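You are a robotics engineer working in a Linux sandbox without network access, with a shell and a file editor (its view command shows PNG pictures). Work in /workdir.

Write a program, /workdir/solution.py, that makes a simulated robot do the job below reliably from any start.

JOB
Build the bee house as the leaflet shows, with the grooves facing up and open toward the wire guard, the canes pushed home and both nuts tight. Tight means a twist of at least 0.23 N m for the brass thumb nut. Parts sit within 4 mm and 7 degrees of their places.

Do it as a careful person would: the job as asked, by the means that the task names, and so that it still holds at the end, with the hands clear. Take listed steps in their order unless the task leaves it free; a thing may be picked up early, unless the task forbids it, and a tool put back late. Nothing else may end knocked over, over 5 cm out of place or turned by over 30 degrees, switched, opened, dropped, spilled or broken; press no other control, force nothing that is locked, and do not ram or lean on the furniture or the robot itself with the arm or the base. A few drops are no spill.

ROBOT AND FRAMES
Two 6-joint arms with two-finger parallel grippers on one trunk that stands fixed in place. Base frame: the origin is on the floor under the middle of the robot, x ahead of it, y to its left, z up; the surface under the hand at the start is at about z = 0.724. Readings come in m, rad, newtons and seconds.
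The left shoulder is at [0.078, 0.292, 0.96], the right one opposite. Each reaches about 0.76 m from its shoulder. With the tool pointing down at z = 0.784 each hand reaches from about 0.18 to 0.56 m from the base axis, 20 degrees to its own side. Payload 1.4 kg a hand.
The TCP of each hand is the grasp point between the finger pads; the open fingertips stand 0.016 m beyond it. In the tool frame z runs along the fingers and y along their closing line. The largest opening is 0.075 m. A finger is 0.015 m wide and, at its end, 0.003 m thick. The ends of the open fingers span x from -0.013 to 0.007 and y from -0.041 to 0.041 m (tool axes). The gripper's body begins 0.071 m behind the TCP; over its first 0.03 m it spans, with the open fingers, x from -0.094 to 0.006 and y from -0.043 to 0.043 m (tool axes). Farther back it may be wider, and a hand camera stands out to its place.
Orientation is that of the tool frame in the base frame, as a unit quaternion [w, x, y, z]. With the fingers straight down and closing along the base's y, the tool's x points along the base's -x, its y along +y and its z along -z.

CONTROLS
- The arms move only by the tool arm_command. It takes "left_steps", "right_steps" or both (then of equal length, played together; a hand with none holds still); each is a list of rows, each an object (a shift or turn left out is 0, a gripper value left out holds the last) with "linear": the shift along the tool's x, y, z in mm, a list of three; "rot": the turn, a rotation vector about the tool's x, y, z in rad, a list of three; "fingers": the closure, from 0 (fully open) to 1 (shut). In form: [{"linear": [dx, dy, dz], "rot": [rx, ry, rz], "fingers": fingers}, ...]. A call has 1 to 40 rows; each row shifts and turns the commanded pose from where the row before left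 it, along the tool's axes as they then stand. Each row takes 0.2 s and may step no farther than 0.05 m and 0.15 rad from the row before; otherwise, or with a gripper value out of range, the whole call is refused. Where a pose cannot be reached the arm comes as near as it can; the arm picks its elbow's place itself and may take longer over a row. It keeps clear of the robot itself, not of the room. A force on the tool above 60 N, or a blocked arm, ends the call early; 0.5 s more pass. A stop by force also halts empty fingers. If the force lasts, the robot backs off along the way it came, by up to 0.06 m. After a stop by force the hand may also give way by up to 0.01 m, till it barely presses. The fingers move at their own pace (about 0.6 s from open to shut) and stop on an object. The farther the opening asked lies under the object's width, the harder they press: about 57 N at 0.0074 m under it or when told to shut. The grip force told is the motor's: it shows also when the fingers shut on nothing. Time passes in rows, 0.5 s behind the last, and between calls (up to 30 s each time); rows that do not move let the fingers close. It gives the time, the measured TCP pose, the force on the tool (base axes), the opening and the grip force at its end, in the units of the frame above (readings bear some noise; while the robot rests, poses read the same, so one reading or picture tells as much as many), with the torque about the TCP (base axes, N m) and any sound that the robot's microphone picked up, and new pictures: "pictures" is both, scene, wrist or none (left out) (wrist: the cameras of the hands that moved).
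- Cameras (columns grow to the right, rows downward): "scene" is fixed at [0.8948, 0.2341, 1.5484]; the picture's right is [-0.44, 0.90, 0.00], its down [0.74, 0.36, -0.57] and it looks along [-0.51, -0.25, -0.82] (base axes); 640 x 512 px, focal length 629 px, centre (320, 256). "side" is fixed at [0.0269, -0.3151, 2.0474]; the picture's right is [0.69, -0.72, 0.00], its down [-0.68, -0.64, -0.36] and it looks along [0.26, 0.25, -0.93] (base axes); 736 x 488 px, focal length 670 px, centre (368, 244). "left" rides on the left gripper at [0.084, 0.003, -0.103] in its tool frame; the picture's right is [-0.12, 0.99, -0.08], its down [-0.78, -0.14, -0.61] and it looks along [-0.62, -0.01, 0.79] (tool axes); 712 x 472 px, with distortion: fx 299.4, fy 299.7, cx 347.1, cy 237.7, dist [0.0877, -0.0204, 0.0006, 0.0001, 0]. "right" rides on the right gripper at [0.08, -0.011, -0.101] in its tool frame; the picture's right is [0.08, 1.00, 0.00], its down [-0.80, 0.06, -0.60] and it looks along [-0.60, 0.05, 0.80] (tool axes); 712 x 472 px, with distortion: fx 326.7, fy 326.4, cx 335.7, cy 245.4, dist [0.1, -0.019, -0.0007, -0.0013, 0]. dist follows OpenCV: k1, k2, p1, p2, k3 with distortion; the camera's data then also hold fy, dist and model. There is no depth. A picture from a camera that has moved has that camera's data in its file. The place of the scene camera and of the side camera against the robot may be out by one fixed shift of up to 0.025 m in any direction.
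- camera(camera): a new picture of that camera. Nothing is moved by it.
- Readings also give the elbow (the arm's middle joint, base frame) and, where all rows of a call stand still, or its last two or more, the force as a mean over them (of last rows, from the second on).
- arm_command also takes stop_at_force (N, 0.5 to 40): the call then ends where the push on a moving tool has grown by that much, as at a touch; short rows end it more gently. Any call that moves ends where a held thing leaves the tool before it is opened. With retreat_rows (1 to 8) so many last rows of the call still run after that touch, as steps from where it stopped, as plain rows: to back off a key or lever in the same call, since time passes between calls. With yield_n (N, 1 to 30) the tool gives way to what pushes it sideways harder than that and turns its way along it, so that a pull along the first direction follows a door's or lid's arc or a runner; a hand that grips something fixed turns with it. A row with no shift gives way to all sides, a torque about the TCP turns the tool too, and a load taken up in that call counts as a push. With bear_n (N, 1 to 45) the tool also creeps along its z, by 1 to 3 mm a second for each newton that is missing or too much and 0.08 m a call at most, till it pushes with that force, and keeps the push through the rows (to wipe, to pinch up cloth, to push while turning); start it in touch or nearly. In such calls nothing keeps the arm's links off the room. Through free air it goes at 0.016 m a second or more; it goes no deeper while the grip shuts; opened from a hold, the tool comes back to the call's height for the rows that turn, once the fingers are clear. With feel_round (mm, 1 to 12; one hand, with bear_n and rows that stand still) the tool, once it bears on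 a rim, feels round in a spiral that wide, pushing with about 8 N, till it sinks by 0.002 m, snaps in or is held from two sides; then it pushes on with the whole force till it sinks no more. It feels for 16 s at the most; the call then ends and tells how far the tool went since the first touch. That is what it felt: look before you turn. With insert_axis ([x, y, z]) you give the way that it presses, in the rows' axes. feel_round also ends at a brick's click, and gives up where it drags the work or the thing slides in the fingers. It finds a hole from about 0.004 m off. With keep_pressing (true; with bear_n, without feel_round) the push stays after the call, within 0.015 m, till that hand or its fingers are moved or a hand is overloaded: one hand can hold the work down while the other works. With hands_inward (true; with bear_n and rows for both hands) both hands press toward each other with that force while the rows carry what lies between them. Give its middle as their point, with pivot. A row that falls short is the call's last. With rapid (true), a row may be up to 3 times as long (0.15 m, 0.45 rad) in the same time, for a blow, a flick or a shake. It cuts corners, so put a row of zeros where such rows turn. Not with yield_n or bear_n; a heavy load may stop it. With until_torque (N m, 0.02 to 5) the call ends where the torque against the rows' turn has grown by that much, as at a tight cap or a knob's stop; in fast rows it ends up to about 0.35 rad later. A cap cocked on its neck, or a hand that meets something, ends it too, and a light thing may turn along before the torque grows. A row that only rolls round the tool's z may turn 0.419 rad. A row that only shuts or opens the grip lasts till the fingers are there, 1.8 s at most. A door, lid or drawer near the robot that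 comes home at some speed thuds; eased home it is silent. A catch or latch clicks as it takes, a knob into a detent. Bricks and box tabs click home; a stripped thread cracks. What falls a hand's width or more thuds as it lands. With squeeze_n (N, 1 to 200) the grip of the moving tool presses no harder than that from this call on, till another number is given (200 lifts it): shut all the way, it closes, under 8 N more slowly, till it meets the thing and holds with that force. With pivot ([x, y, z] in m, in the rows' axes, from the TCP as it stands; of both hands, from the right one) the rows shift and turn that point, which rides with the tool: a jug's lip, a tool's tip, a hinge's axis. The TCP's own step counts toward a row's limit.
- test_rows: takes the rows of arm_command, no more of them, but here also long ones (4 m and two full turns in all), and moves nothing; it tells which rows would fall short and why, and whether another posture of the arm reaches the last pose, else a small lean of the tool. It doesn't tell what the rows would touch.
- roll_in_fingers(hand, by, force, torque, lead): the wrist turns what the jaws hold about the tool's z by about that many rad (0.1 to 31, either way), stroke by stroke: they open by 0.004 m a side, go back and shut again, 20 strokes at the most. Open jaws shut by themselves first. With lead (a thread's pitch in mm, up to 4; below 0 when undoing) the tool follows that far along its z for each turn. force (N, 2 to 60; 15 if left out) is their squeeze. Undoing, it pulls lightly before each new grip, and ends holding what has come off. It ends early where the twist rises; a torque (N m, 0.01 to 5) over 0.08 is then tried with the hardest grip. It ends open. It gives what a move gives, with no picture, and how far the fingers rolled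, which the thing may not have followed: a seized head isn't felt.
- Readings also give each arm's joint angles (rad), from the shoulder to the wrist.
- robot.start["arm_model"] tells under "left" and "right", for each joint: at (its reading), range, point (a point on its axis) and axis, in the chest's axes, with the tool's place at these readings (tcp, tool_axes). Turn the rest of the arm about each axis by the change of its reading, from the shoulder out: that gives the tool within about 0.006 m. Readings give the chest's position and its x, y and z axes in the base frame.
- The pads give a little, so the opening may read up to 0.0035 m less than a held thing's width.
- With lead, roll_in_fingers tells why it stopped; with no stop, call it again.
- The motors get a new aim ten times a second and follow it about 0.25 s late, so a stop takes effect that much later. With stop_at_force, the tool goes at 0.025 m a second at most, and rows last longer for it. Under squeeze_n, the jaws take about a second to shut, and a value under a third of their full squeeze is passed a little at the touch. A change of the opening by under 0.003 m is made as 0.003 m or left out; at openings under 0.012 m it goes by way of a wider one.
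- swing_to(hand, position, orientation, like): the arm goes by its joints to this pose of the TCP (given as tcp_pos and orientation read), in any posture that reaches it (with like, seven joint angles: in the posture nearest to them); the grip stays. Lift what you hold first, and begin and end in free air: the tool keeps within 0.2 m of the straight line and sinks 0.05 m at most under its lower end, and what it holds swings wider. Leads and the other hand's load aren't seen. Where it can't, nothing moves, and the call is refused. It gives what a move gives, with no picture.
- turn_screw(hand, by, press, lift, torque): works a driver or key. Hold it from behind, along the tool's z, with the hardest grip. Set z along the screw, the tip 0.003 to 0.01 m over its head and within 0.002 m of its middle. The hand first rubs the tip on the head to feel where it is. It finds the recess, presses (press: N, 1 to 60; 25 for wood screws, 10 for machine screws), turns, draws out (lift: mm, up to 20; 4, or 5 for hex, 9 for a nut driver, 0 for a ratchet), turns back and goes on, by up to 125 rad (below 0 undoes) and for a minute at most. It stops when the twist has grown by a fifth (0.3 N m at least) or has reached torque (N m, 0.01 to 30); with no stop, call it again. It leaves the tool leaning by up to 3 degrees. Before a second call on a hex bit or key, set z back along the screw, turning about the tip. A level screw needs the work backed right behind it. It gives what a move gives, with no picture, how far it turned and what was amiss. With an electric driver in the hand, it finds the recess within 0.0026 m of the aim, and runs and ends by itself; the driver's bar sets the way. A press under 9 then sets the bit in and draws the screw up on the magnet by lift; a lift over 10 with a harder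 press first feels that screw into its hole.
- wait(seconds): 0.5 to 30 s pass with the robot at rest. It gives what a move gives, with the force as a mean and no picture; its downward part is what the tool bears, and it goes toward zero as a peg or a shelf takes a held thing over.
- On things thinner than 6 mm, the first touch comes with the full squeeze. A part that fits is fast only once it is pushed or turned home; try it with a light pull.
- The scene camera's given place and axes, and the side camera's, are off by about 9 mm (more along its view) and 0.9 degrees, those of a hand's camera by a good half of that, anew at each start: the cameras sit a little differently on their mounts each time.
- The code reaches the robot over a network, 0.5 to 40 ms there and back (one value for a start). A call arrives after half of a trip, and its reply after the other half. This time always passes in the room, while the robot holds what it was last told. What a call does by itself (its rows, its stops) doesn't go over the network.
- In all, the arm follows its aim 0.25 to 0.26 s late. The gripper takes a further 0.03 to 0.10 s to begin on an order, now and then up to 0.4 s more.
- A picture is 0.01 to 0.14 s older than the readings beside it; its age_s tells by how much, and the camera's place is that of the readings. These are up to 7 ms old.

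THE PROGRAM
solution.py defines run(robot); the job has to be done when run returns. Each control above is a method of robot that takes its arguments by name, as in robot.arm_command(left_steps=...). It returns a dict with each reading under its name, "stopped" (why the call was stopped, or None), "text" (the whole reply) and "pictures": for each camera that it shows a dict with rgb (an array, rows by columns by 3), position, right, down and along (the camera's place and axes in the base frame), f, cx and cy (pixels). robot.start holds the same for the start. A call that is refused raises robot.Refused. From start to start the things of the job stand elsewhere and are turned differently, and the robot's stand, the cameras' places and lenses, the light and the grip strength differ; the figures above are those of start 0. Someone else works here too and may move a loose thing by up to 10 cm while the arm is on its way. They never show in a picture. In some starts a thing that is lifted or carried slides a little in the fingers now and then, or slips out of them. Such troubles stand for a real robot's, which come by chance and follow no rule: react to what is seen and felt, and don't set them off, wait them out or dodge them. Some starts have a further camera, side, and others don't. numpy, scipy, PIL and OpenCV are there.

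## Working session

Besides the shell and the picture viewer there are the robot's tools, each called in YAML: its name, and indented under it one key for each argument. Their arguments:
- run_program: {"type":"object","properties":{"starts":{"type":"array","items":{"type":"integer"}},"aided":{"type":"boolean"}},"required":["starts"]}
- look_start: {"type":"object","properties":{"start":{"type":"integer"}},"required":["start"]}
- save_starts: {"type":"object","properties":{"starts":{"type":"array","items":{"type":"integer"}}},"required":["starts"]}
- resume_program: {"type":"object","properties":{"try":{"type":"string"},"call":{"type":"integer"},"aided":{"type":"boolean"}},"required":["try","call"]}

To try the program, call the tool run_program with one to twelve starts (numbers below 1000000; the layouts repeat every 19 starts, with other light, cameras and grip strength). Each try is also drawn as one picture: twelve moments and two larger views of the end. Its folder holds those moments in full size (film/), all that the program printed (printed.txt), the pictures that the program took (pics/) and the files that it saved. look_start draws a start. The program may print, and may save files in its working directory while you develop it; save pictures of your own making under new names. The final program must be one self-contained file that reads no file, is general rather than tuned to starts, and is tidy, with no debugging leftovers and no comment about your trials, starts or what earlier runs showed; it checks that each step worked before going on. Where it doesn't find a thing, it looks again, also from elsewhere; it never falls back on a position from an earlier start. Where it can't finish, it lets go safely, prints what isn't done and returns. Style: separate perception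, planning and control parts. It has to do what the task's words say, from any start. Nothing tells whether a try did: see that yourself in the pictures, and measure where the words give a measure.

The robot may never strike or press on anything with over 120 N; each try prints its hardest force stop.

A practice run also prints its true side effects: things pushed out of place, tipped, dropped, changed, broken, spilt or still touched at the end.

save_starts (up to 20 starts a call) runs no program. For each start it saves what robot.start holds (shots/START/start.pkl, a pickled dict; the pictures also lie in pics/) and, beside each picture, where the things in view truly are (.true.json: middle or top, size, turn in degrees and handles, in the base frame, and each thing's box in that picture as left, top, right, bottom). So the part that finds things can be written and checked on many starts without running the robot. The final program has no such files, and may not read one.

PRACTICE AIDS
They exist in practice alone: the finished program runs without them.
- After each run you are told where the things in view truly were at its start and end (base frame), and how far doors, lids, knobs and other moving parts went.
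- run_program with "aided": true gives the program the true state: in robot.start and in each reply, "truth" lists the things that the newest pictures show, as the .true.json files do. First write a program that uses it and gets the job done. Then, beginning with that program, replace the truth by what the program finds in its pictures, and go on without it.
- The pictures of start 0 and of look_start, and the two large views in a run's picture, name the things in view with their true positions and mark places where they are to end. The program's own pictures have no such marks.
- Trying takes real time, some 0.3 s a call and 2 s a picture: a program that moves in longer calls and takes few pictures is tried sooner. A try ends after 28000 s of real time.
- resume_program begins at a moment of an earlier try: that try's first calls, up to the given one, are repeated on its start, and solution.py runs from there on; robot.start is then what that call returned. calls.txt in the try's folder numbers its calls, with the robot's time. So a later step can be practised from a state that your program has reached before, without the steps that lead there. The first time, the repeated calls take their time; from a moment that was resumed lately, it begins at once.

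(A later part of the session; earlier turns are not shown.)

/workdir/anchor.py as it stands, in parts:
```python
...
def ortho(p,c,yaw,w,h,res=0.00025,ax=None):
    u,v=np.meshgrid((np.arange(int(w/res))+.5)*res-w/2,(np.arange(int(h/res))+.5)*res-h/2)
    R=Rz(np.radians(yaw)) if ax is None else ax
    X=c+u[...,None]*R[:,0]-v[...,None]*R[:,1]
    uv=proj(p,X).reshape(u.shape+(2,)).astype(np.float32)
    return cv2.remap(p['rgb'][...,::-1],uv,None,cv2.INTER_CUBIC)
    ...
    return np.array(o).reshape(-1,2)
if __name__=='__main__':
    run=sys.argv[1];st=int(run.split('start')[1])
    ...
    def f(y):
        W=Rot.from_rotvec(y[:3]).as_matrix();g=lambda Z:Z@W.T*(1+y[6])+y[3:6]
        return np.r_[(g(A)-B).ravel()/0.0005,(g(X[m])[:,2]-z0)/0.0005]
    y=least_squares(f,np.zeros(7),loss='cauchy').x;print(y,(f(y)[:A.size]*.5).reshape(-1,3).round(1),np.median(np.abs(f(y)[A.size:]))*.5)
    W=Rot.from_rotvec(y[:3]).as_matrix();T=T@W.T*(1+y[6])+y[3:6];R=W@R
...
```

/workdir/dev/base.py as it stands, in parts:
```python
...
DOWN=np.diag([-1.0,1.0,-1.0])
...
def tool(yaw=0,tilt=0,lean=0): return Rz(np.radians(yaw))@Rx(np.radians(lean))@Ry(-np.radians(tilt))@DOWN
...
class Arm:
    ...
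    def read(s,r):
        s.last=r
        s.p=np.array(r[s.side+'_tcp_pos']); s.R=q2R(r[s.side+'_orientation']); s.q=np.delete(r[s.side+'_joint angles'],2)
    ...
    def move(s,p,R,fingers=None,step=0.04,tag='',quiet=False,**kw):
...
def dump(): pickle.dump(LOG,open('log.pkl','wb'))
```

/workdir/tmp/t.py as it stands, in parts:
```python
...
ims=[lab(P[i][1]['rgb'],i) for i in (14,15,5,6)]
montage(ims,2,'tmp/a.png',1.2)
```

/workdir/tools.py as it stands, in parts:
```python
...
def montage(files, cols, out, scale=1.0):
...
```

```bash
cd /workdir; sed -i 's|return np.r_\[(g(A)-B).ravel()/0.0005,|return np.r_[y[6]*1e4,(g(A)-B).ravel()/0.0005,|; s|f(y)\[:A.size\]|f(y)[1:A.size+1]|' anchor.py; python3 anchor.py 005_start0 | head -9; cat > tmp/o.py <<'E'
from anchor import *
P=pickle.load(open('tmp/true_005_start0.pkl','rb'))
def grid(im,w,h,res,step=0.01):
    im=im.copy()
    for k in range(-20,21):
        x=int(round((k*step+w/2)/res));y=int(round((h/2-k*step)/res))
        if 0<=x<im.shape[1]: cv2.line(im,(x,0),(x,12),(255,0,0),1);cv2.putText(im,str(int(k*step*1000)),(x-8,24),0,0.35,(255,0,0),1)
        if 0<=y<im.shape[0]: cv2.line(im,(0,y),(12,y),(255,0,0),1);cv2.putText(im,str(int(k*step*1000)),(14,y+4),0,0.35,(255,0,0),1)
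    return im
if __name__=='__main__':
  ims=[]
  for z in (0.744,0.748):
    o=[ortho(P[i],np.array([0.5,-0.059,z]),-98,0.2,0.2,0.00025) for i in (20,21,22,13,14,76,77,16,17,0,1)]
    ims.append(grid(np.median(o,0).astype(np.uint8),.2,.2,.00025))
  montage(ims,2,'tmp/a.png')
E
PYTHONPATH=. python3 tmp/o.py
```

```text
pale nest tray [0.316, 0.156, 0.732] 76.0 [0.3038 0.1517 0.7415] 0.05003747119315075 -0.0004691702483018423
dark nest tray [0.363, 0.223, 0.732] 82.0 [0.352  0.2181 0.7411] 0.049982313790376626 -0.0005966665301838647
dark nest tray [0.315, -0.006, 0.732] 48.0 [ 0.2993 -0.0105  0.7424] 0.049983808744095394 -0.0001741073119974068
cane block [0.325, 0.085, 0.736] -110.0 [0.3118 0.0808 0.7501] 0.050024816892443494 0.0006520322519962818
[ 0.0041 -0.0128  0.0198  0.0248  0.0014 -0.0066 -0.    ] [[ 0.  -0.1 -0.6]
 [-0.1  0.3 -0.2]
 [-0.3 -0.3 -0.5]
 [ 0.4  0.1 -0.2]] 0.5779772471969924
0 r [0.531 0.496 1.401 1.243 1.573 0.527] tcp err [ -5.4 -13.9  -0.1] rot [-2.8  3.4 -2. ]Traceback (most recent call last):
  File "/workdir/tmp/o.py", line 1, in <module>
    from anchor import *
  File "/workdir/anchor.py", line 2, in <module>
    from sfm import *
  File "/workdir/sfm.py", line 2, in <module>
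    from tools import *
  File "/workdir/tools.py", line 1, in <module>
    import cv2, numpy as np, glob, json, pickle
ModuleNotFoundError: No module named 'cv2'
```

View /workdir/tmp/a.png

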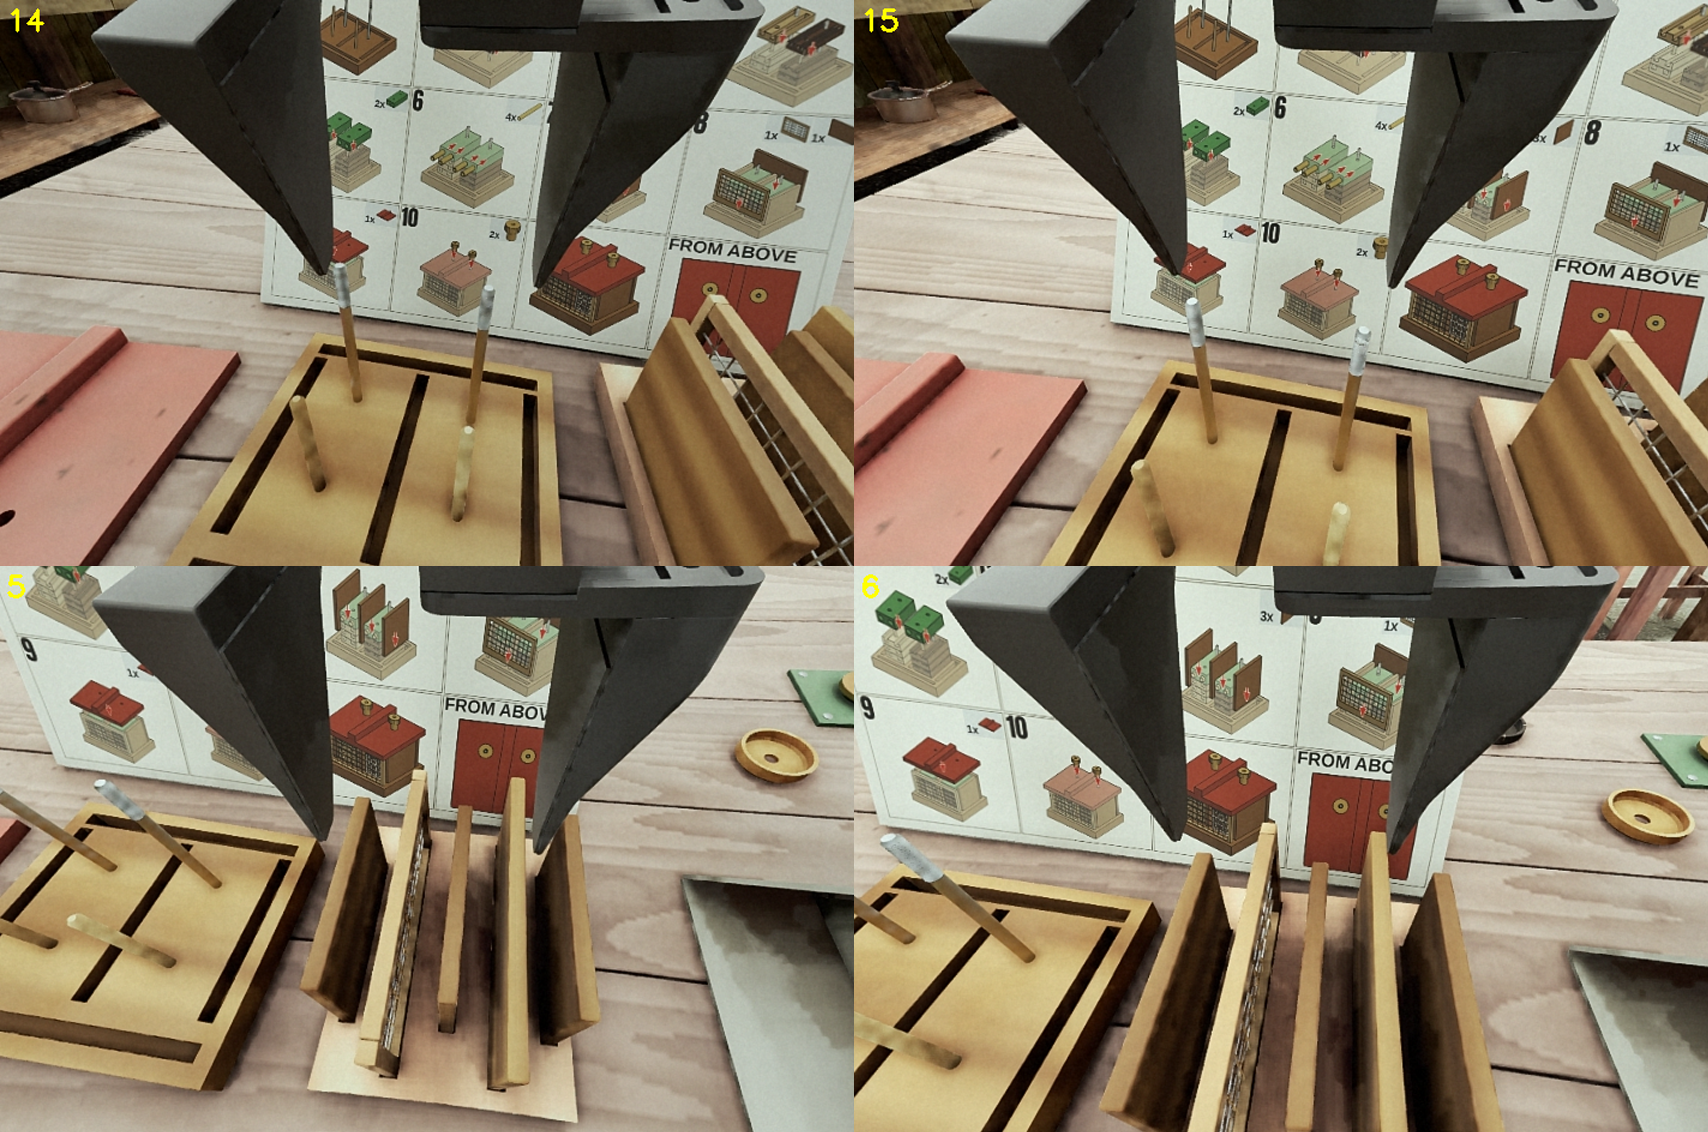

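```bash
cd /workdir; echo $PYTHONPATH; cat > py <<'E'
#!/bin/bash
cd /workdir; PYTHONPATH=/workdir:/workdir/tmp:$PYTHONPATH exec python3 "$@"
E
chmod +x py; ./py tmp/o.py
```

```text
(no output)
```

View /workdir/tmp/a.png

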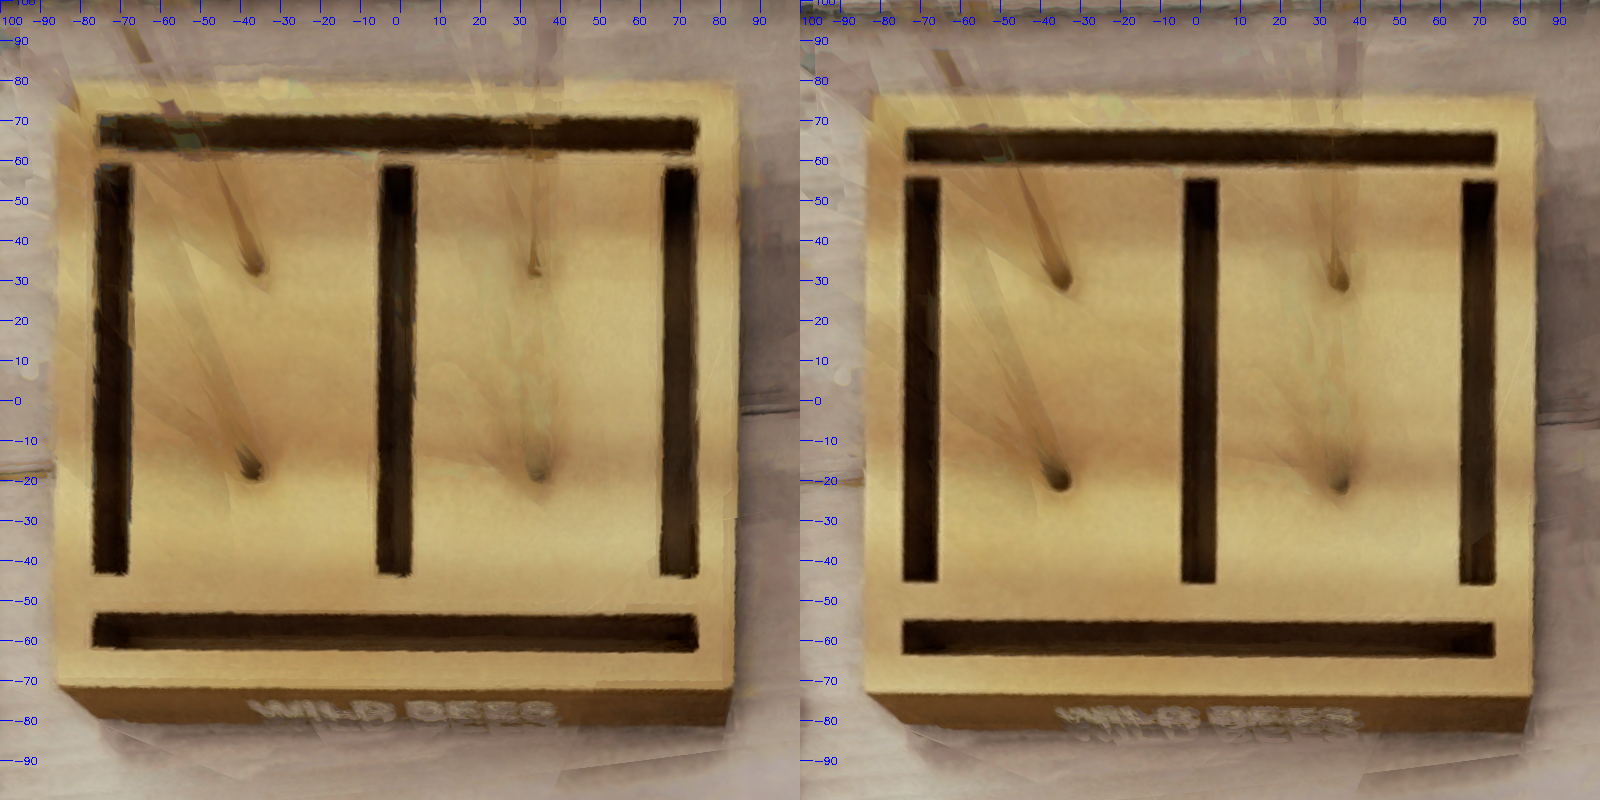

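```bash
cd /workdir; cat > tmp/o2.py <<'E'
from o import *
ims=[]
def view(idx,c,yaw,w,h,res=0.000125,ax=None):
    o=[ortho(P[i],np.array(c),yaw,w,h,res,ax) for i in idx]
    return grid(np.median(o,0).astype(np.uint8),w,h,res)
if __name__=='__main__':
  ims=[view((28,30),[0.327,-0.199,0.740],-89,.06,.12),view((66,61,64),[0.363,0.223,0.740],82,.06,.12),view((25,26),[0.321,-0.112,0.748],90,.06,.12),view((42,),[0.325,0.085,0.748],-110,.06,.12)]
  montage(ims,4,'tmp/a.png')
  ims=[view((50,49,48,55,53),[0.515,0.15,0.734],-93,.2,.2,.00025),view((56,57,55,61),[0.531,0.304,0.729],-93,.2,.2,.00025),view((1,2,5,4,3),[0.494,-0.252,0.744],-93,.2,.2,.00025),view((5,6,8,7,1),[0.494,-0.252,0.820],-93,.2,.2,.00025)]
  montage(ims,2,'tmp/b.png')
E
./py tmp/o2.py
```

```text
(no output)
```

View /workdir/tmp/a.png

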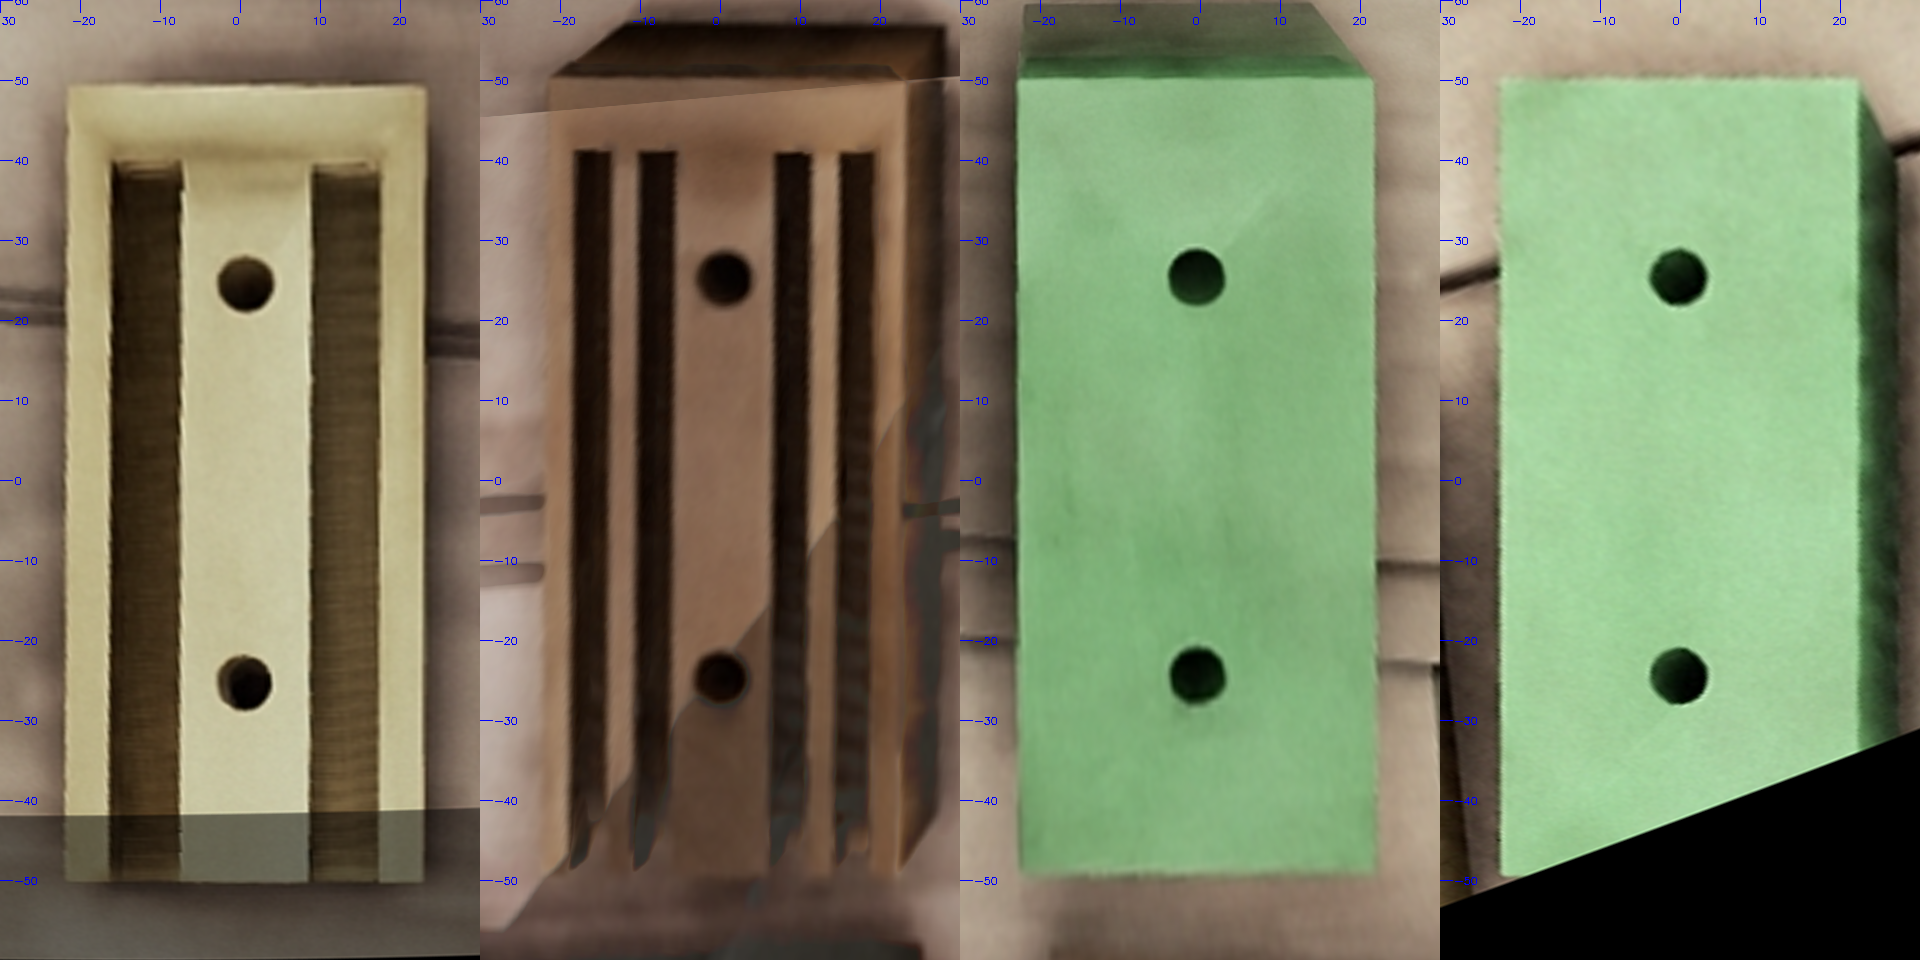

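View /workdir/tmp/b.png

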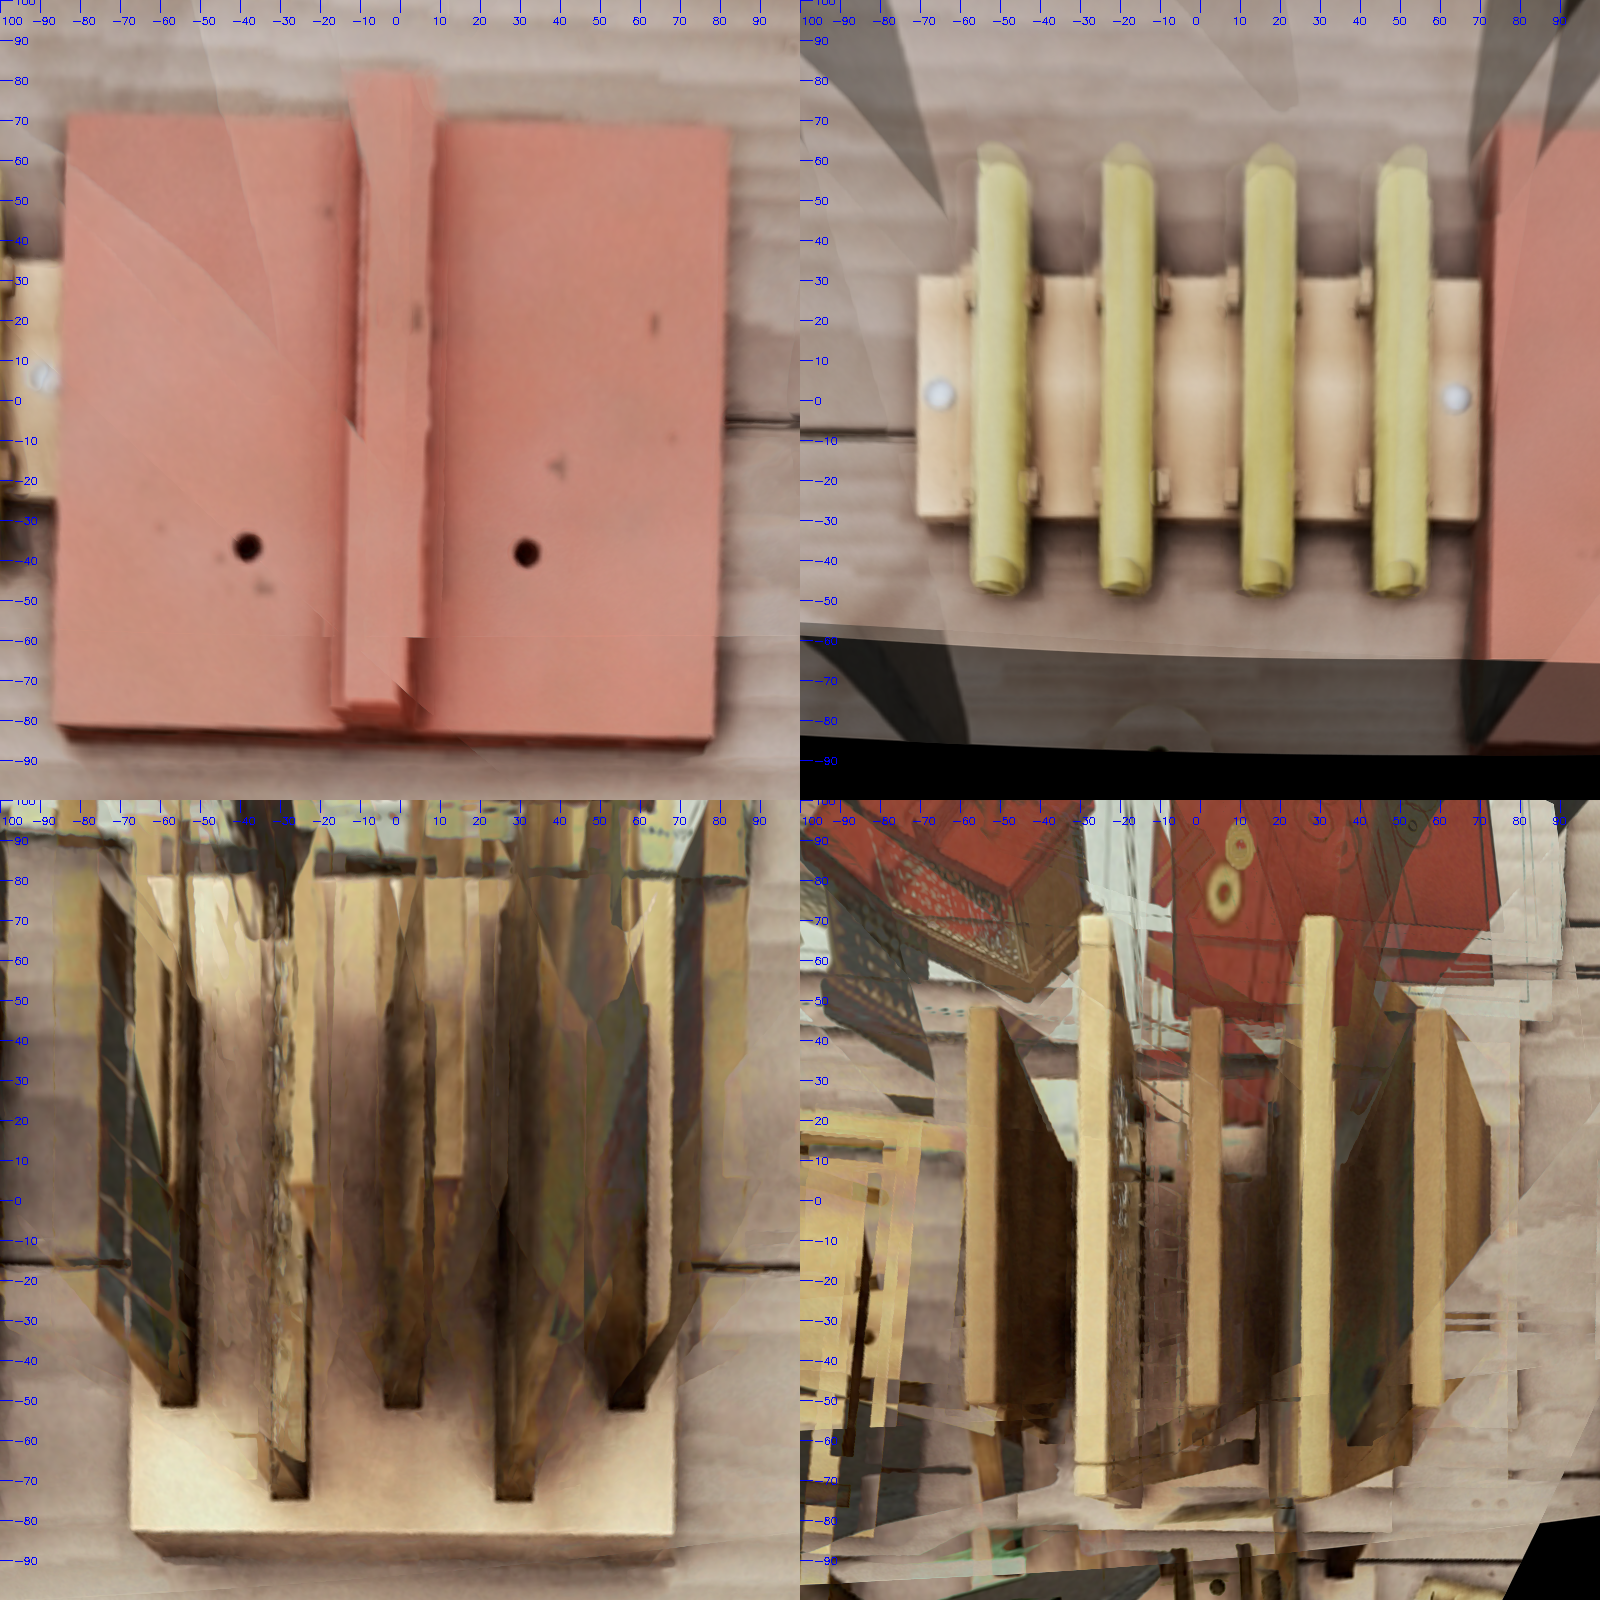

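```bash
cd /workdir; cat > dev/e1.py <<'E'
def run(robot):
    L=Arm(robot,'left'); A=Arm(robot,'right')
    L.move([0.25,0.48,0.98],DOWN)
    R=tool(0,25)
    p=np.array([0.42,-0.1,0.88])
    A.move(p,R)
    for ax in range(3):
        for st in [0.5]*8+[-0.5]*12+[0.5]*4:
            p=p.copy();p[ax]+=st/1000
            A.move(p,R,tag=f'{ax} {st}')
    for k in range(3):
        r=robot.wait(seconds=2);A.read(r);print('wait',(A.p-p)*1000,r['right_force'])
    for f in (0,0.2,0.4,0.6,0.7,0.8,0.9,1.0):
        r=A.move([0.33,-0.28,0.84],tool(-20,0),fingers=f)
        r=A.move([0.33,-0.28,0.84],tool(-20,0),fingers=f,pictures='both');print(f,r['right_width'],r['right_grasp_force'])
    A.move([0.40,-0.055,0.80],tool(0,10),pictures='both')
    A.move([0.405,-0.045,0.76],tool(0,10),pictures='both')
    for k in range(8):
        r=A.move([0.41+k*0.005,-0.045,0.76],tool(0,10),pictures='wrist');print([ (t['centre'],t['yaw']) for t in r['truth'] if 'floor' in t['name']] if isinstance(r['truth'],list) else r['truth'])
    A.move([0.39,-0.045,0.80],tool(0,10),pictures='both')
    dump()
E
cat dev/base.py dev/e1.py > solution.py
```

```text
(no output)
```

run_program:
  starts: [0]
  aided: true

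```text
start 0: the program ran to its end; ended at 88 s after 104 calls; force stops 0; side effects: none; picture: runs/006_start0/film.png
truly, at the start (base frame, m): bee house floor middle [0.5, -0.059, 0.787], turned -98.0 degrees; pale nest tray middle [0.316, 0.156, 0.732], turned 76.0 degrees; pale nest tray middle [0.327, -0.199, 0.732], turned -89.0 degrees; pale nest tray middle [0.289, -0.282, 0.732], turned 76.0 degrees; dark nest tray middle [0.363, 0.223, 0.732], turned 82.0 degrees; dark nest tray middle [0.293, -0.372, 0.732], turned -112.0 degrees; dark nest tray middle [0.315, -0.006, 0.732], turned 48.0 degrees; cane block middle [0.321, -0.112, 0.736], turned 90.0 degrees; cane block middle [0.325, 0.085, 0.736], turned -110.0 degrees; bamboo cane middle [0.534, 0.351, 0.736], turned -93.0 degrees; bamboo cane middle [0.532, 0.321, 0.736], turned -93.0 degrees; bamboo cane middle [0.53, 0.288, 0.736], turned -93.0 degrees; bamboo cane middle [0.528, 0.256, 0.736], turned -93.0 degrees; short wall middle [0.496, -0.196, 0.775], turned -3.0 degrees; long wall middle [0.491, -0.28, 0.775], turned -3.0 degrees; short wall middle [0.493, -0.252, 0.775], turned -3.0 degrees
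truly, at the end (base frame, m): bee house floor middle [0.519, -0.059, 0.787], turned -99.0 degrees; pale nest tray middle [0.316, 0.156, 0.732], turned 76.0 degrees; pale nest tray middle [0.327, -0.199, 0.732], turned -89.0 degrees; pale nest tray middle [0.289, -0.282, 0.732], turned 76.0 degrees; dark nest tray middle [0.363, 0.223, 0.732], turned 82.0 degrees; dark nest tray middle [0.293, -0.372, 0.732], turned -112.0 degrees; dark nest tray middle [0.315, -0.006, 0.732], turned 48.0 degrees; cane block middle [0.283, -0.088, 0.736], turned 90.0 degrees; cane block middle [0.325, 0.085, 0.736], turned -110.0 degrees; bamboo cane middle [0.534, 0.351, 0.736], turned -93.0 degrees; bamboo cane middle [0.532, 0.321, 0.736], turned -93.0 degrees; bamboo cane middle [0.53, 0.288, 0.736], turned -93.0 degrees; bamboo cane middle [0.528, 0.256, 0.736], turned -93.0 degrees; short wall middle [0.496, -0.196, 0.775], turned -3.0 degrees; long wall middle [0.491, -0.28, 0.775], turned -3.0 degrees; short wall middle [0.493, -0.252, 0.775], turned -3.0 degrees
0.1 -0.8] dq mrad [-1.   2.1  1.4 -1.9 -2.3 -0.4] F [-0.6, 0.5, 0.2] None
0.7 0.0232 0.1
right  cmd [ 0.33 -0.28  0.84] err mm [-0.3  0.1 -0.8] dq mrad [-1.   2.1  1.4 -1.9 -2.3 -0.4] F [-0.3, 0.8, -0.8] None
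right  cmd [ 0.33 -0.28  0.84] err mm [-0.3  0.1 -0.8] dq mrad [-1.   2.1  1.4 -1.9 -2.3 -0.4] F [-0.6, 0.8, 0.1] None
0.8 0.0148 0.2
right  cmd [ 0.33 -0.28  0.84] err mm [-0.3  0.1 -0.8] dq mrad [-1.   2.1  1.4 -1.9 -2.3 -0.4] F [0.5, -0.2, 0.1] None
right  cmd [ 0.33 -0.28  0.84] err mm [-0.3  0.1 -0.8] dq mrad [-1.   2.1  1.4 -1.9 -2.3 -0.4] F [0.6, 0.2, 0.4] None
0.9 0.008 0.0
right  cmd [ 0.33 -0.28  0.84] err mm [-0.3  0.1 -0.8] dq mrad [-1.   2.1  1.4 -1.9 -2.3 -0.4] F [-0.5, -0.9, -0.6] None
right  cmd [ 0.33 -0.28  0.84] err mm [-0.3  0.1 -0.8] dq mrad [-1.   2.1  1.4 -1.9 -2.3 -0.4] F [-0.7, 0.7, 0.0] None
1.0 0.0 43.6
right  cmd [ 0.4   -0.055  0.8  ] err mm [-0.6  0.8  0.7] dq mrad [-0.3 -4.9  5.9 -5.3 -6.8 -0. ] F [-3.4, -2.3, 0.9] None
right  cmd [ 0.405 -0.045  0.76 ] err mm [-0.2 -0.2  1.2] dq mrad [-3.1 -5.6  5.4 -2.8 -8.3 -2.7] F [1.3, 0.1, -0.4] None
right  cmd [ 0.41  -0.045  0.76 ] err mm [-0.2  1.2  2.2] dq mrad [ 2.  -9.3  7.6 -6.4 -1.5 -0.3] F [-1.9, -1.0, 0.5] None
[([0.5, -0.059, 0.787], -98.0)]
right  cmd [ 0.415 -0.045  0.76 ] err mm [-2.1  1.1  1.5] dq mrad [ 4.4 -4.9  2.6  4.4 -0.9  0.6] F [-2.4, -1.0, 0.5] None
[([0.5, -0.059, 0.787], -98.0)]
right  cmd [ 0.42  -0.045  0.76 ] err mm [-6.6  0.7  1.4] dq mrad [ 7.  -7.2  8.  14.4 -7.   2.2] F [-3.0, -0.4, 2.9] None
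[([0.5, -0.059, 0.787], -98.0)]
right  cmd [ 0.425 -0.045  0.76 ] err mm [-9.5  0.7  2. ] dq mrad [  8.6  -7.2   5.8  27.8 -11.7   4.5] F [-4.1, -1.7, 1.8] None
[([0.502, -0.059, 0.787], -98.0)]
right  cmd [ 0.43  -0.045  0.76 ] err mm [-9.1  0.5  2.9] dq mrad [  7.6  -8.2   3.9  30.8 -11.6   3.6] F [-3.2, -1.3, 1.3] None
[([0.506, -0.059, 0.787], -98.0)]
right  cmd [ 0.435 -0.045  0.76 ] err mm [-8.9  1.   3.2] dq mrad [  7.7  -8.1   2.4  31.  -13.3   1.7] F [-3.6, -1.8, 1.5] None
[([0.511, -0.059, 0.787], -98.0)]
right  cmd [ 0.44  -0.045  0.76 ] err mm [-10.7   1.    3.4] dq mrad [  9.9 -11.6   8.5  31.4 -12.3   3.9] F [-6.1, -3.0, 2.9] None
[([0.513, -0.059, 0.787], -98.0)]
right  cmd [ 0.445 -0.045  0.76 ] err mm [-10.    1.3   4.2] dq mrad [  8.3 -12.3   6.6  31.8 -15.7   2.4] F [-5.8, -3.2, 2.1] None
[([0.519, -0.059, 0.787], -99.0)]
right  cmd [ 0.39  -0.045  0.8  ] err mm [-1.   1.  -0.9] dq mrad [ 2.5  4.1 -3.2  2.6 -2.4 -1.2] F [1.9, 2.0, -1.5] None
```

```bash
cd /workdir; head -80 runs/006_start0/printed.txt | cut -c1-150
```

```text
left  cmd [0.25 0.48 0.98] err mm [-1.3  1.5  0.3] dq mrad [-1.1 -0.6  0.5 -0.1 10.  -1.1] F [-1.4, -1.9, -1.1] None
right  cmd [ 0.42 -0.1   0.88] err mm [0.3 1.1 1.8] dq mrad [-1.2 -2.3 -4.   2.6 -8.  -2.1] F [-4.0, -1.1, -0.3] None
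right 0 0.5 cmd [ 0.4205 -0.1     0.88  ] err mm [-0.4  1.4  1.2] dq mrad [ 1.2 -2.2 -1.8  1.8 -5.4 -0. ] F [-1.8, -1.0, -0.9] None
right 0 0.5 cmd [ 0.421 -0.1    0.88 ] err mm [-0.9  1.3  1.3] dq mrad [ 1.7 -4.   0.4  1.5 -5.3  0.4] F [-0.5, -0.3, 0.4] None
right 0 0.5 cmd [ 0.4215 -0.1     0.88  ] err mm [-0.8  0.9  0.2] dq mrad [ 0.1 -1.5  0.9  0.3 -7.  -0.6] F [-3.2, -2.6, 0.1] None
right 0 0.5 cmd [ 0.422 -0.1    0.88 ] err mm [-0.9  0.6  0.4] dq mrad [-0.4 -2.6  1.7  0.5 -7.2 -1.1] F [-0.8, -0.5, -0.5] None
right 0 0.5 cmd [ 0.4225 -0.1     0.88  ] err mm [-1.2  0.5  0.2] dq mrad [ 1.  -4.2  5.2 -2.3 -3.8 -0.4] F [-1.4, -0.4, -0.1] None
right 0 0.5 cmd [ 0.423 -0.1    0.88 ] err mm [0.  1.5 1.3] dq mrad [ 0.9 -0.9 -4.   2.7 -5.5 -0.3] F [-0.7, -0.2, -0.5] None
right 0 0.5 cmd [ 0.4235 -0.1     0.88  ] err mm [-0.5  1.5  1.4] dq mrad [ 1.6 -2.5 -2.1  2.5 -5.3  0.3] F [-0.6, 0.3, 1.1] None
right 0 0.5 cmd [ 0.424 -0.1    0.88 ] err mm [-1.   1.5  1.4] dq mrad [ 2.2 -4.   0.   2.  -5.   0.9] F [-1.1, -1.2, 0.2] None
right 0 -0.5 cmd [ 0.4235 -0.1     0.88  ] err mm [-0.5  1.5  1.4] dq mrad [ 1.6 -2.5 -2.1  2.5 -5.3  0.3] F [-0.6, -1.3, 0.5] None
right 0 -0.5 cmd [ 0.423 -0.1    0.88 ] err mm [0.  1.5 1.4] dq mrad [ 0.9 -1.  -4.3  3.  -5.5 -0.3] F [-1.0, -0.8, 0.0] None
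right 0 -0.5 cmd [ 0.4225 -0.1     0.88  ] err mm [0.4 1.6 1.5] dq mrad [ 0.6  0.3 -6.5  3.9 -5.7 -0.6] F [-0.1, 0.4, -0.5] None
right 0 -0.5 cmd [ 0.422 -0.1    0.88 ] err mm [0.9 1.6 1.5] dq mrad [-0.1  1.8 -8.6  4.4 -5.9 -1.3] F [0.1, 1.1, -0.9] None
right 0 -0.5 cmd [ 0.4215 -0.1     0.88  ] err mm [0.2 0.8 0.4] dq mrad [-1.5  1.1 -3.5  1.9 -7.6 -2.1] F [0.4, -0.4, 0.2] None
right 0 -0.5 cmd [ 0.421 -0.1    0.88 ] err mm [-0.2  1.1 -0.2] dq mrad [ 0.1  3.4 -4.9  4.  -6.2 -0.5] F [0.6, 1.1, 0.7] None
right 0 -0.5 cmd [ 0.4205 -0.1     0.88  ] err mm [ 0.3  1.1 -0.2] dq mrad [-0.6  4.9 -7.   4.4 -6.5 -1.1] F [1.0, -0.1, -0.7] None
right 0 -0.5 cmd [ 0.42 -0.1   0.88] err mm [-0.1  0.9 -1.5] dq mrad [-0.2  7.1 -5.3  3.1 -5.9 -2.6] F [1.8, 0.7, -0.6] None
right 0 -0.5 cmd [ 0.4195 -0.1     0.88  ] err mm [-0.6  0.6 -1. ] dq mrad [-0.9  3.5 -2.1  2.4 -7.9 -3.1] F [0.8, -0.1, -0.6] None
right 0 -0.5 cmd [ 0.419 -0.1    0.88 ] err mm [ 0.   0.4 -1.1] dq mrad [-2.2  5.  -3.8  2.3 -8.4 -4.3] F [1.0, 0.0, -0.3] None
right 0 -0.5 cmd [ 0.4185 -0.1     0.88  ] err mm [-0.1  0.1 -1.6] dq mrad [-2.4  7.  -5.   4.2 -7.7 -4.3] F [0.6, 1.7, -0.4] None
right 0 -0.5 cmd [ 0.418 -0.1    0.88 ] err mm [ 0.4  0.1 -1.7] dq mrad [-3.1  8.6 -6.9  4.3 -7.9 -5. ] F [-0.2, 1.0, 0.2] None
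right 0 0.5 cmd [ 0.4185 -0.1     0.88  ] err mm [-0.1  0.1 -1.7] dq mrad [-2.4  7.1 -4.8  3.8 -7.7 -4.3] F [0.7, -0.1, 0.3] None
right 0 0.5 cmd [ 0.419 -0.1    0.88 ] err mm [-0.7  0.1 -1.8] dq mrad [-1.6  5.4 -2.   2.9 -7.4 -3.5] F [-0.6, 0.1, -0.2] None
right 0 0.5 cmd [ 0.4195 -0.1     0.88  ] err mm [-1.2  0.1 -1.6] dq mrad [-0.9  3.7 -0.4  3.2 -7.1 -2.9] F [0.4, -0.4, -0.3] None
right 0 0.5 cmd [ 0.42 -0.1   0.88] err mm [-0.5  0.2 -0.9] dq mrad [-2.   2.9 -1.7  2.5 -7.9 -2.1] F [-0.5, -0.8, -0.2] None
right 1 0.5 cmd [ 0.42   -0.0995  0.88  ] err mm [-0.9  0.5 -1. ] dq mrad [-0.3  1.1  1.7 -0.7 -6.7 -2.8] F [-0.1, -1.1, 0.5] None
right 1 0.5 cmd [ 0.42  -0.099  0.88 ] err mm [-0.8  0.2 -0.8] dq mrad [-1.9 -0.3  3.  -1.7 -8.7 -2.1] F [-0.9, 0.3, 0.9] None
right 1 0.5 cmd [ 0.42   -0.0985  0.88  ] err mm [-0.8 -0.4 -0.8] dq mrad [-3.2 -1.4  4.7 -2.5 -9.1 -3.4] F [-0.4, -0.7, -0.5] None
right 1 0.5 cmd [ 0.42  -0.098  0.88 ] err mm [-0.8 -0.9 -0.8] dq mrad [-4.3 -2.4  6.1 -3.2 -9.6 -4.5] F [0.0, 0.6, 0.3] None
right 1 0.5 cmd [ 0.42   -0.0975  0.88  ] err mm [-0.9 -0.9 -0.7] dq mrad [-4.2 -2.9  6.3 -2.9 -9.5 -4.3] F [-0.4, -1.7, -0.1] None
right 1 0.5 cmd [ 0.42  -0.097  0.88 ] err mm [-0.9 -1.4 -0.6] dq mrad [-5.3 -4.   7.5 -3.2 -9.9 -5.4] F [-0.2, -0.5, -1.1] None
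right 1 0.5 cmd [ 0.42   -0.0965  0.88  ] err mm [ 0.1 -0.8  1.1] dq mrad [ -5.6  -4.2   1.3   0.2 -11.2  -7.8] F [0.2, 0.8, -0.1] None
right 1 0.5 cmd [ 0.42  -0.096  0.88 ] err mm [0.  0.3 0.9] dq mrad [ -3.   -2.1  -1.    0.9 -10.2  -5.4] F [-0.9, -1.6, -0.6] None
right 1 -0.5 cmd [ 0.42   -0.0965  0.88  ] err mm [0.5 0.4 0.9] dq mrad [-2.7  0.5 -4.8  3.4 -8.  -3.3] F [-0.3, -0.1, 0.0] None
right 1 -0.5 cmd [ 0.42  -0.097  0.88 ] err mm [0.5 0.9 0.9] dq mrad [-1.6  1.5 -6.3  4.1 -7.6 -2.3] F [0.2, 0.2, 0.0] None
right 1 -0.5 cmd [ 0.42   -0.0975  0.88  ] err mm [ 0.8 -0.1  0.8] dq mrad [-4.3  0.6 -4.5  2.9 -8.2 -2.8] F [1.9, 0.8, -0.1] None
right 1 -0.5 cmd [ 0.42  -0.098  0.88 ] err mm [0.6 0.7 0.6] dq mrad [-2.2  1.8 -5.4  2.8 -7.8 -2.8] F [0.0, 0.6, -0.1] None
right 1 -0.5 cmd [ 0.42   -0.0985  0.88  ] err mm [0.6 1.2 0.6] dq mrad [-1.1  2.8 -6.8  3.5 -7.4 -1.8] F [0.7, 0.3, 0.5] None
right 1 -0.5 cmd [ 0.42  -0.099  0.88 ] err mm [0.7 1.4 0.7] dq mrad [-0.8  3.3 -8.1  4.2 -7.3 -1.5] F [0.1, 0.5, 0.2] None
right 1 -0.5 cmd [ 0.42   -0.0995  0.88  ] err mm [0.7 1.9 0.7] dq mrad [ 0.3  4.3 -9.5  4.9 -6.9 -0.4] F [-0.1, 0.2, -0.2] None
right 1 -0.5 cmd [ 0.42 -0.1   0.88] err mm [-0.7  0.9 -1.6] dq mrad [-0.2  4.6 -1.2  0.7 -7.2 -0.3] F [0.4, 0.7, -0.7] None
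right 1 -0.5 cmd [ 0.42   -0.1005  0.88  ] err mm [-0.7  1.5 -1.6] dq mrad [ 1.2  5.8 -2.8  1.5 -6.7  0.9] F [1.2, 1.7, 0.0] None
right 1 -0.5 cmd [ 0.42  -0.101  0.88 ] err mm [ 0.   0.9 -1.5] dq mrad [-0.3  7.4 -5.7  3.4 -5.6 -0.7] F [-0.2, 0.0, 0.8] None
right 1 -0.5 cmd [ 0.42   -0.1015  0.88  ] err mm [ 0.   1.4 -1.6] dq mrad [ 0.8  8.5 -6.9  3.7 -5.2  0.3] F [0.3, 1.2, -0.8] None
right 1 -0.5 cmd [ 0.42  -0.102  0.88 ] err mm [-0.8  1.2 -1.4] dq mrad [ 1.4  5.5 -3.4  3.4 -4.9  0.9] F [1.5, 0.8, 0.1] None
right 1 0.5 cmd [ 0.42   -0.1015  0.88  ] err mm [-0.8  0.8 -1.4] dq mrad [ 0.5  4.7 -2.3  2.8 -5.3  0.1] F [0.8, 1.7, 0.2] None
right 1 0.5 cmd [ 0.42  -0.101  0.88 ] err mm [-0.7  0.2 -1.3] dq mrad [-0.9  3.7 -1.3  2.5 -5.8 -1.3] F [-0.3, 0.1, -0.8] None
right 1 0.5 cmd [ 0.42   -0.1005  0.88  ] err mm [-0.8  0.1 -1.4] dq mrad [-1.   3.3 -0.3  1.9 -5.8 -1.4] F [-0.7, -0.2, -0.3] None
right 1 0.5 cmd [ 0.42 -0.1   0.88] err mm [-1.4  0.8 -1.4] dq mrad [ 1.4  2.9  0.3  2.  -5.3 -1.1] F [-0.2, -0.6, 0.4] None
right 2 0.5 cmd [ 0.42   -0.1     0.8805] err mm [-1.2 -0.1 -1.5] dq mrad [-0.9  1.9  2.2  0.9 -5.8 -1.3] F [-0.7, -0.7, -0.7] None
right 2 0.5 cmd [ 0.42  -0.1    0.881] err mm [-1.2  0.1 -1.7] dq mrad [-0.5  2.5  2.2  0.2 -6.  -2.8] F [-1.2, -0.4, -0.9] None
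right 2 0.5 cmd [ 0.42   -0.1     0.8815] err mm [-1.2  0.  -2.2] dq mrad [-0.7  3.   3.6 -1.8 -6.1 -3.1] F [0.4, -0.5, 1.2] None
right 2 0.5 cmd [ 0.42  -0.1    0.882] err mm [-0.8  0.3 -2.3] dq mrad [-0.6  4.8  1.3 -1.4 -6.1 -2.9] F [-1.0, -0.3, -0.6] None
right 2 0.5 cmd [ 0.42   -0.1     0.8825] err mm [-0.8  0.3 -2.8] dq mrad [-0.6  5.5  2.5 -3.2 -6.1 -2.9] F [-1.6, 0.1, -0.2] None
right 2 0.5 cmd [ 0.42  -0.1    0.883] err mm [-1.   0.4 -2.5] dq mrad [-0.5  6.   0.1  0.5 -7.  -2.5] F [-0.8, 0.5, 0.3] None
right 2 0.5 cmd [ 0.42   -0.1     0.8835] err mm [-1.   0.3 -2.7] dq mrad [-0.7  6.   0.9 -0.4 -7.1 -2.7] F [0.0, -0.7, -0.1] None
right 2 0.5 cmd [ 0.42  -0.1    0.884] err mm [-1.2  0.2 -3.1] dq mrad [ 0.1  6.6  1.7 -0.6 -5.  -2.2] F [-0.1, 0.2, -0.5] None
right 2 -0.5 cmd [ 0.42   -0.1     0.8835] err mm [-1.2  0.2 -2.7] dq mrad [ 0.1  6.1  0.7  0.9 -5.  -2.2] F [0.8, -0.5, -1.1] None
right 2 -0.5 cmd [ 0.42  -0.1    0.883] err mm [-1.2  0.2 -2.2] dq mrad [ 0.1  5.5 -0.5  2.7 -5.  -2.2] F [-0.3, 0.0, -0.2] None
right 2 -0.5 cmd [ 0.42   -0.1     0.8825] err mm [-1.1  0.3 -1.7] dq mrad [ 0.2  5.3 -2.4  4.8 -5.  -2.1] F [0.7, 0.1, -0.7] None
right 2 -0.5 cmd [ 0.42  -0.1    0.882] err mm [-1.1  0.3 -1.2] dq mrad [ 0.2  4.7 -3.7  6.6 -5.  -2.1] F [0.4, 0.6, 0.2] None
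right 2 -0.5 cmd [ 0.42   -0.1     0.8815] err mm [-0.8  0.5 -0.7] dq mrad [-0.1  3.2 -3.   4.7 -5.9 -2.5] F [0.6, 0.3, 0.2] None
right 2 -0.5 cmd [ 0.42  -0.1    0.881] err mm [-0.8  0.5 -0.2] dq mrad [-0.1  2.6 -4.2  6.6 -5.9 -2.5] F [-0.2, 0.3, 0.8] None
right 2 -0.5 cmd [ 0.42   -0.1     0.8805] err mm [-0.6  0.  -0.4] dq mrad [-1.5  2.5 -3.2  5.6 -6.  -1.9] F [-0.1, 1.3, 0.1] None
right 2 -0.5 cmd [ 0.42 -0.1   0.88] err mm [-0.4  0.2  0. ] dq mrad [-1.7  0.8 -2.   3.3 -6.9 -2.2] F [-0.1, 0.0, 0.0] None
right 2 -0.5 cmd [ 0.42   -0.1     0.8795] err mm [-0.4  0.2  0.6] dq mrad [-1.7 -0.  -3.4  5.5 -6.9 -2.2] F [-0.5, -0.4, -0.9] None
right 2 -0.5 cmd [ 0.42  -0.1    0.879] err mm [-0.2  0.5  0.6] dq mrad [-0.8 -0.1 -2.8  3.4 -5.6 -1.7] F [1.2, 0.3, 0.8] None
right 2 -0.5 cmd [ 0.42   -0.1     0.8785] err mm [-0.1  0.7  1. ] dq mrad [-1.3 -0.8 -3.4  3.6 -7.5 -1.9] F [-0.3, 0.7, 0.5] None
right 2 -0.5 cmd [ 0.42  -0.1    0.878] err mm [-0.1  0.7  1.6] dq mrad [-1.3 -1.6 -4.8  5.8 -7.5 -1.9] F [0.4, 0.7, -0.5] None
right 2 0.5 cmd [ 0.42   -0.1     0.8785] err mm [-0.1  0.7  1.1] dq mrad [-1.3 -0.9 -3.6  4.  -7.5 -1.9] F [-0.1, -0.6, -0.5] None
right 2 0.5 cmd [ 0.42  -0.1    0.879] err mm [-0.2  0.7  0.6] dq mrad [-0.4  0.3 -3.4  3.7 -5.4 -1.3] F [-0.2, -0.8, -0.3] None
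right 2 0.5 cmd [ 0.42   -0.1     0.8795] err mm [-0.2  0.7  0.1] dq mrad [-0.4  0.9 -2.2  1.9 -5.4 -1.3] F [-0.8, 0.2, -0.2] None
right 2 0.5 cmd [ 0.42 -0.1   0.88] err mm [-0.6  0.6 -0.3] dq mrad [-0.5  1.3 -1.5  2.5 -6.4 -1.1] F [0.5, -0.4, -0.4] None
wait [-0.6  0.5 -0.4] [-0.1, -0.2, -0.2]
wait [-0.6  0.5 -0.4] [0.2, 0.3, -0.1]
wait [-0.6  0.5 -0.4] [0.0, -0.7, -0.1]
right  cmd [ 0.33 -0.28  0.84] err mm [1.4 0.8 0.4] dq mrad [ 3.1 -4.8  2.8 -8.2 -0.1 -2.1] F [-2.7, -0.5, 1.2] None
right  cmd [ 0.33 -0.28  0.84] err mm [ 0.3 -0.1  0.1] dq mrad [-0.8 -2.9  2.8 -4.1 -1.2 -2.1] F [0.1, -0.2, 0.5] None
0 0.0749 0.0
```

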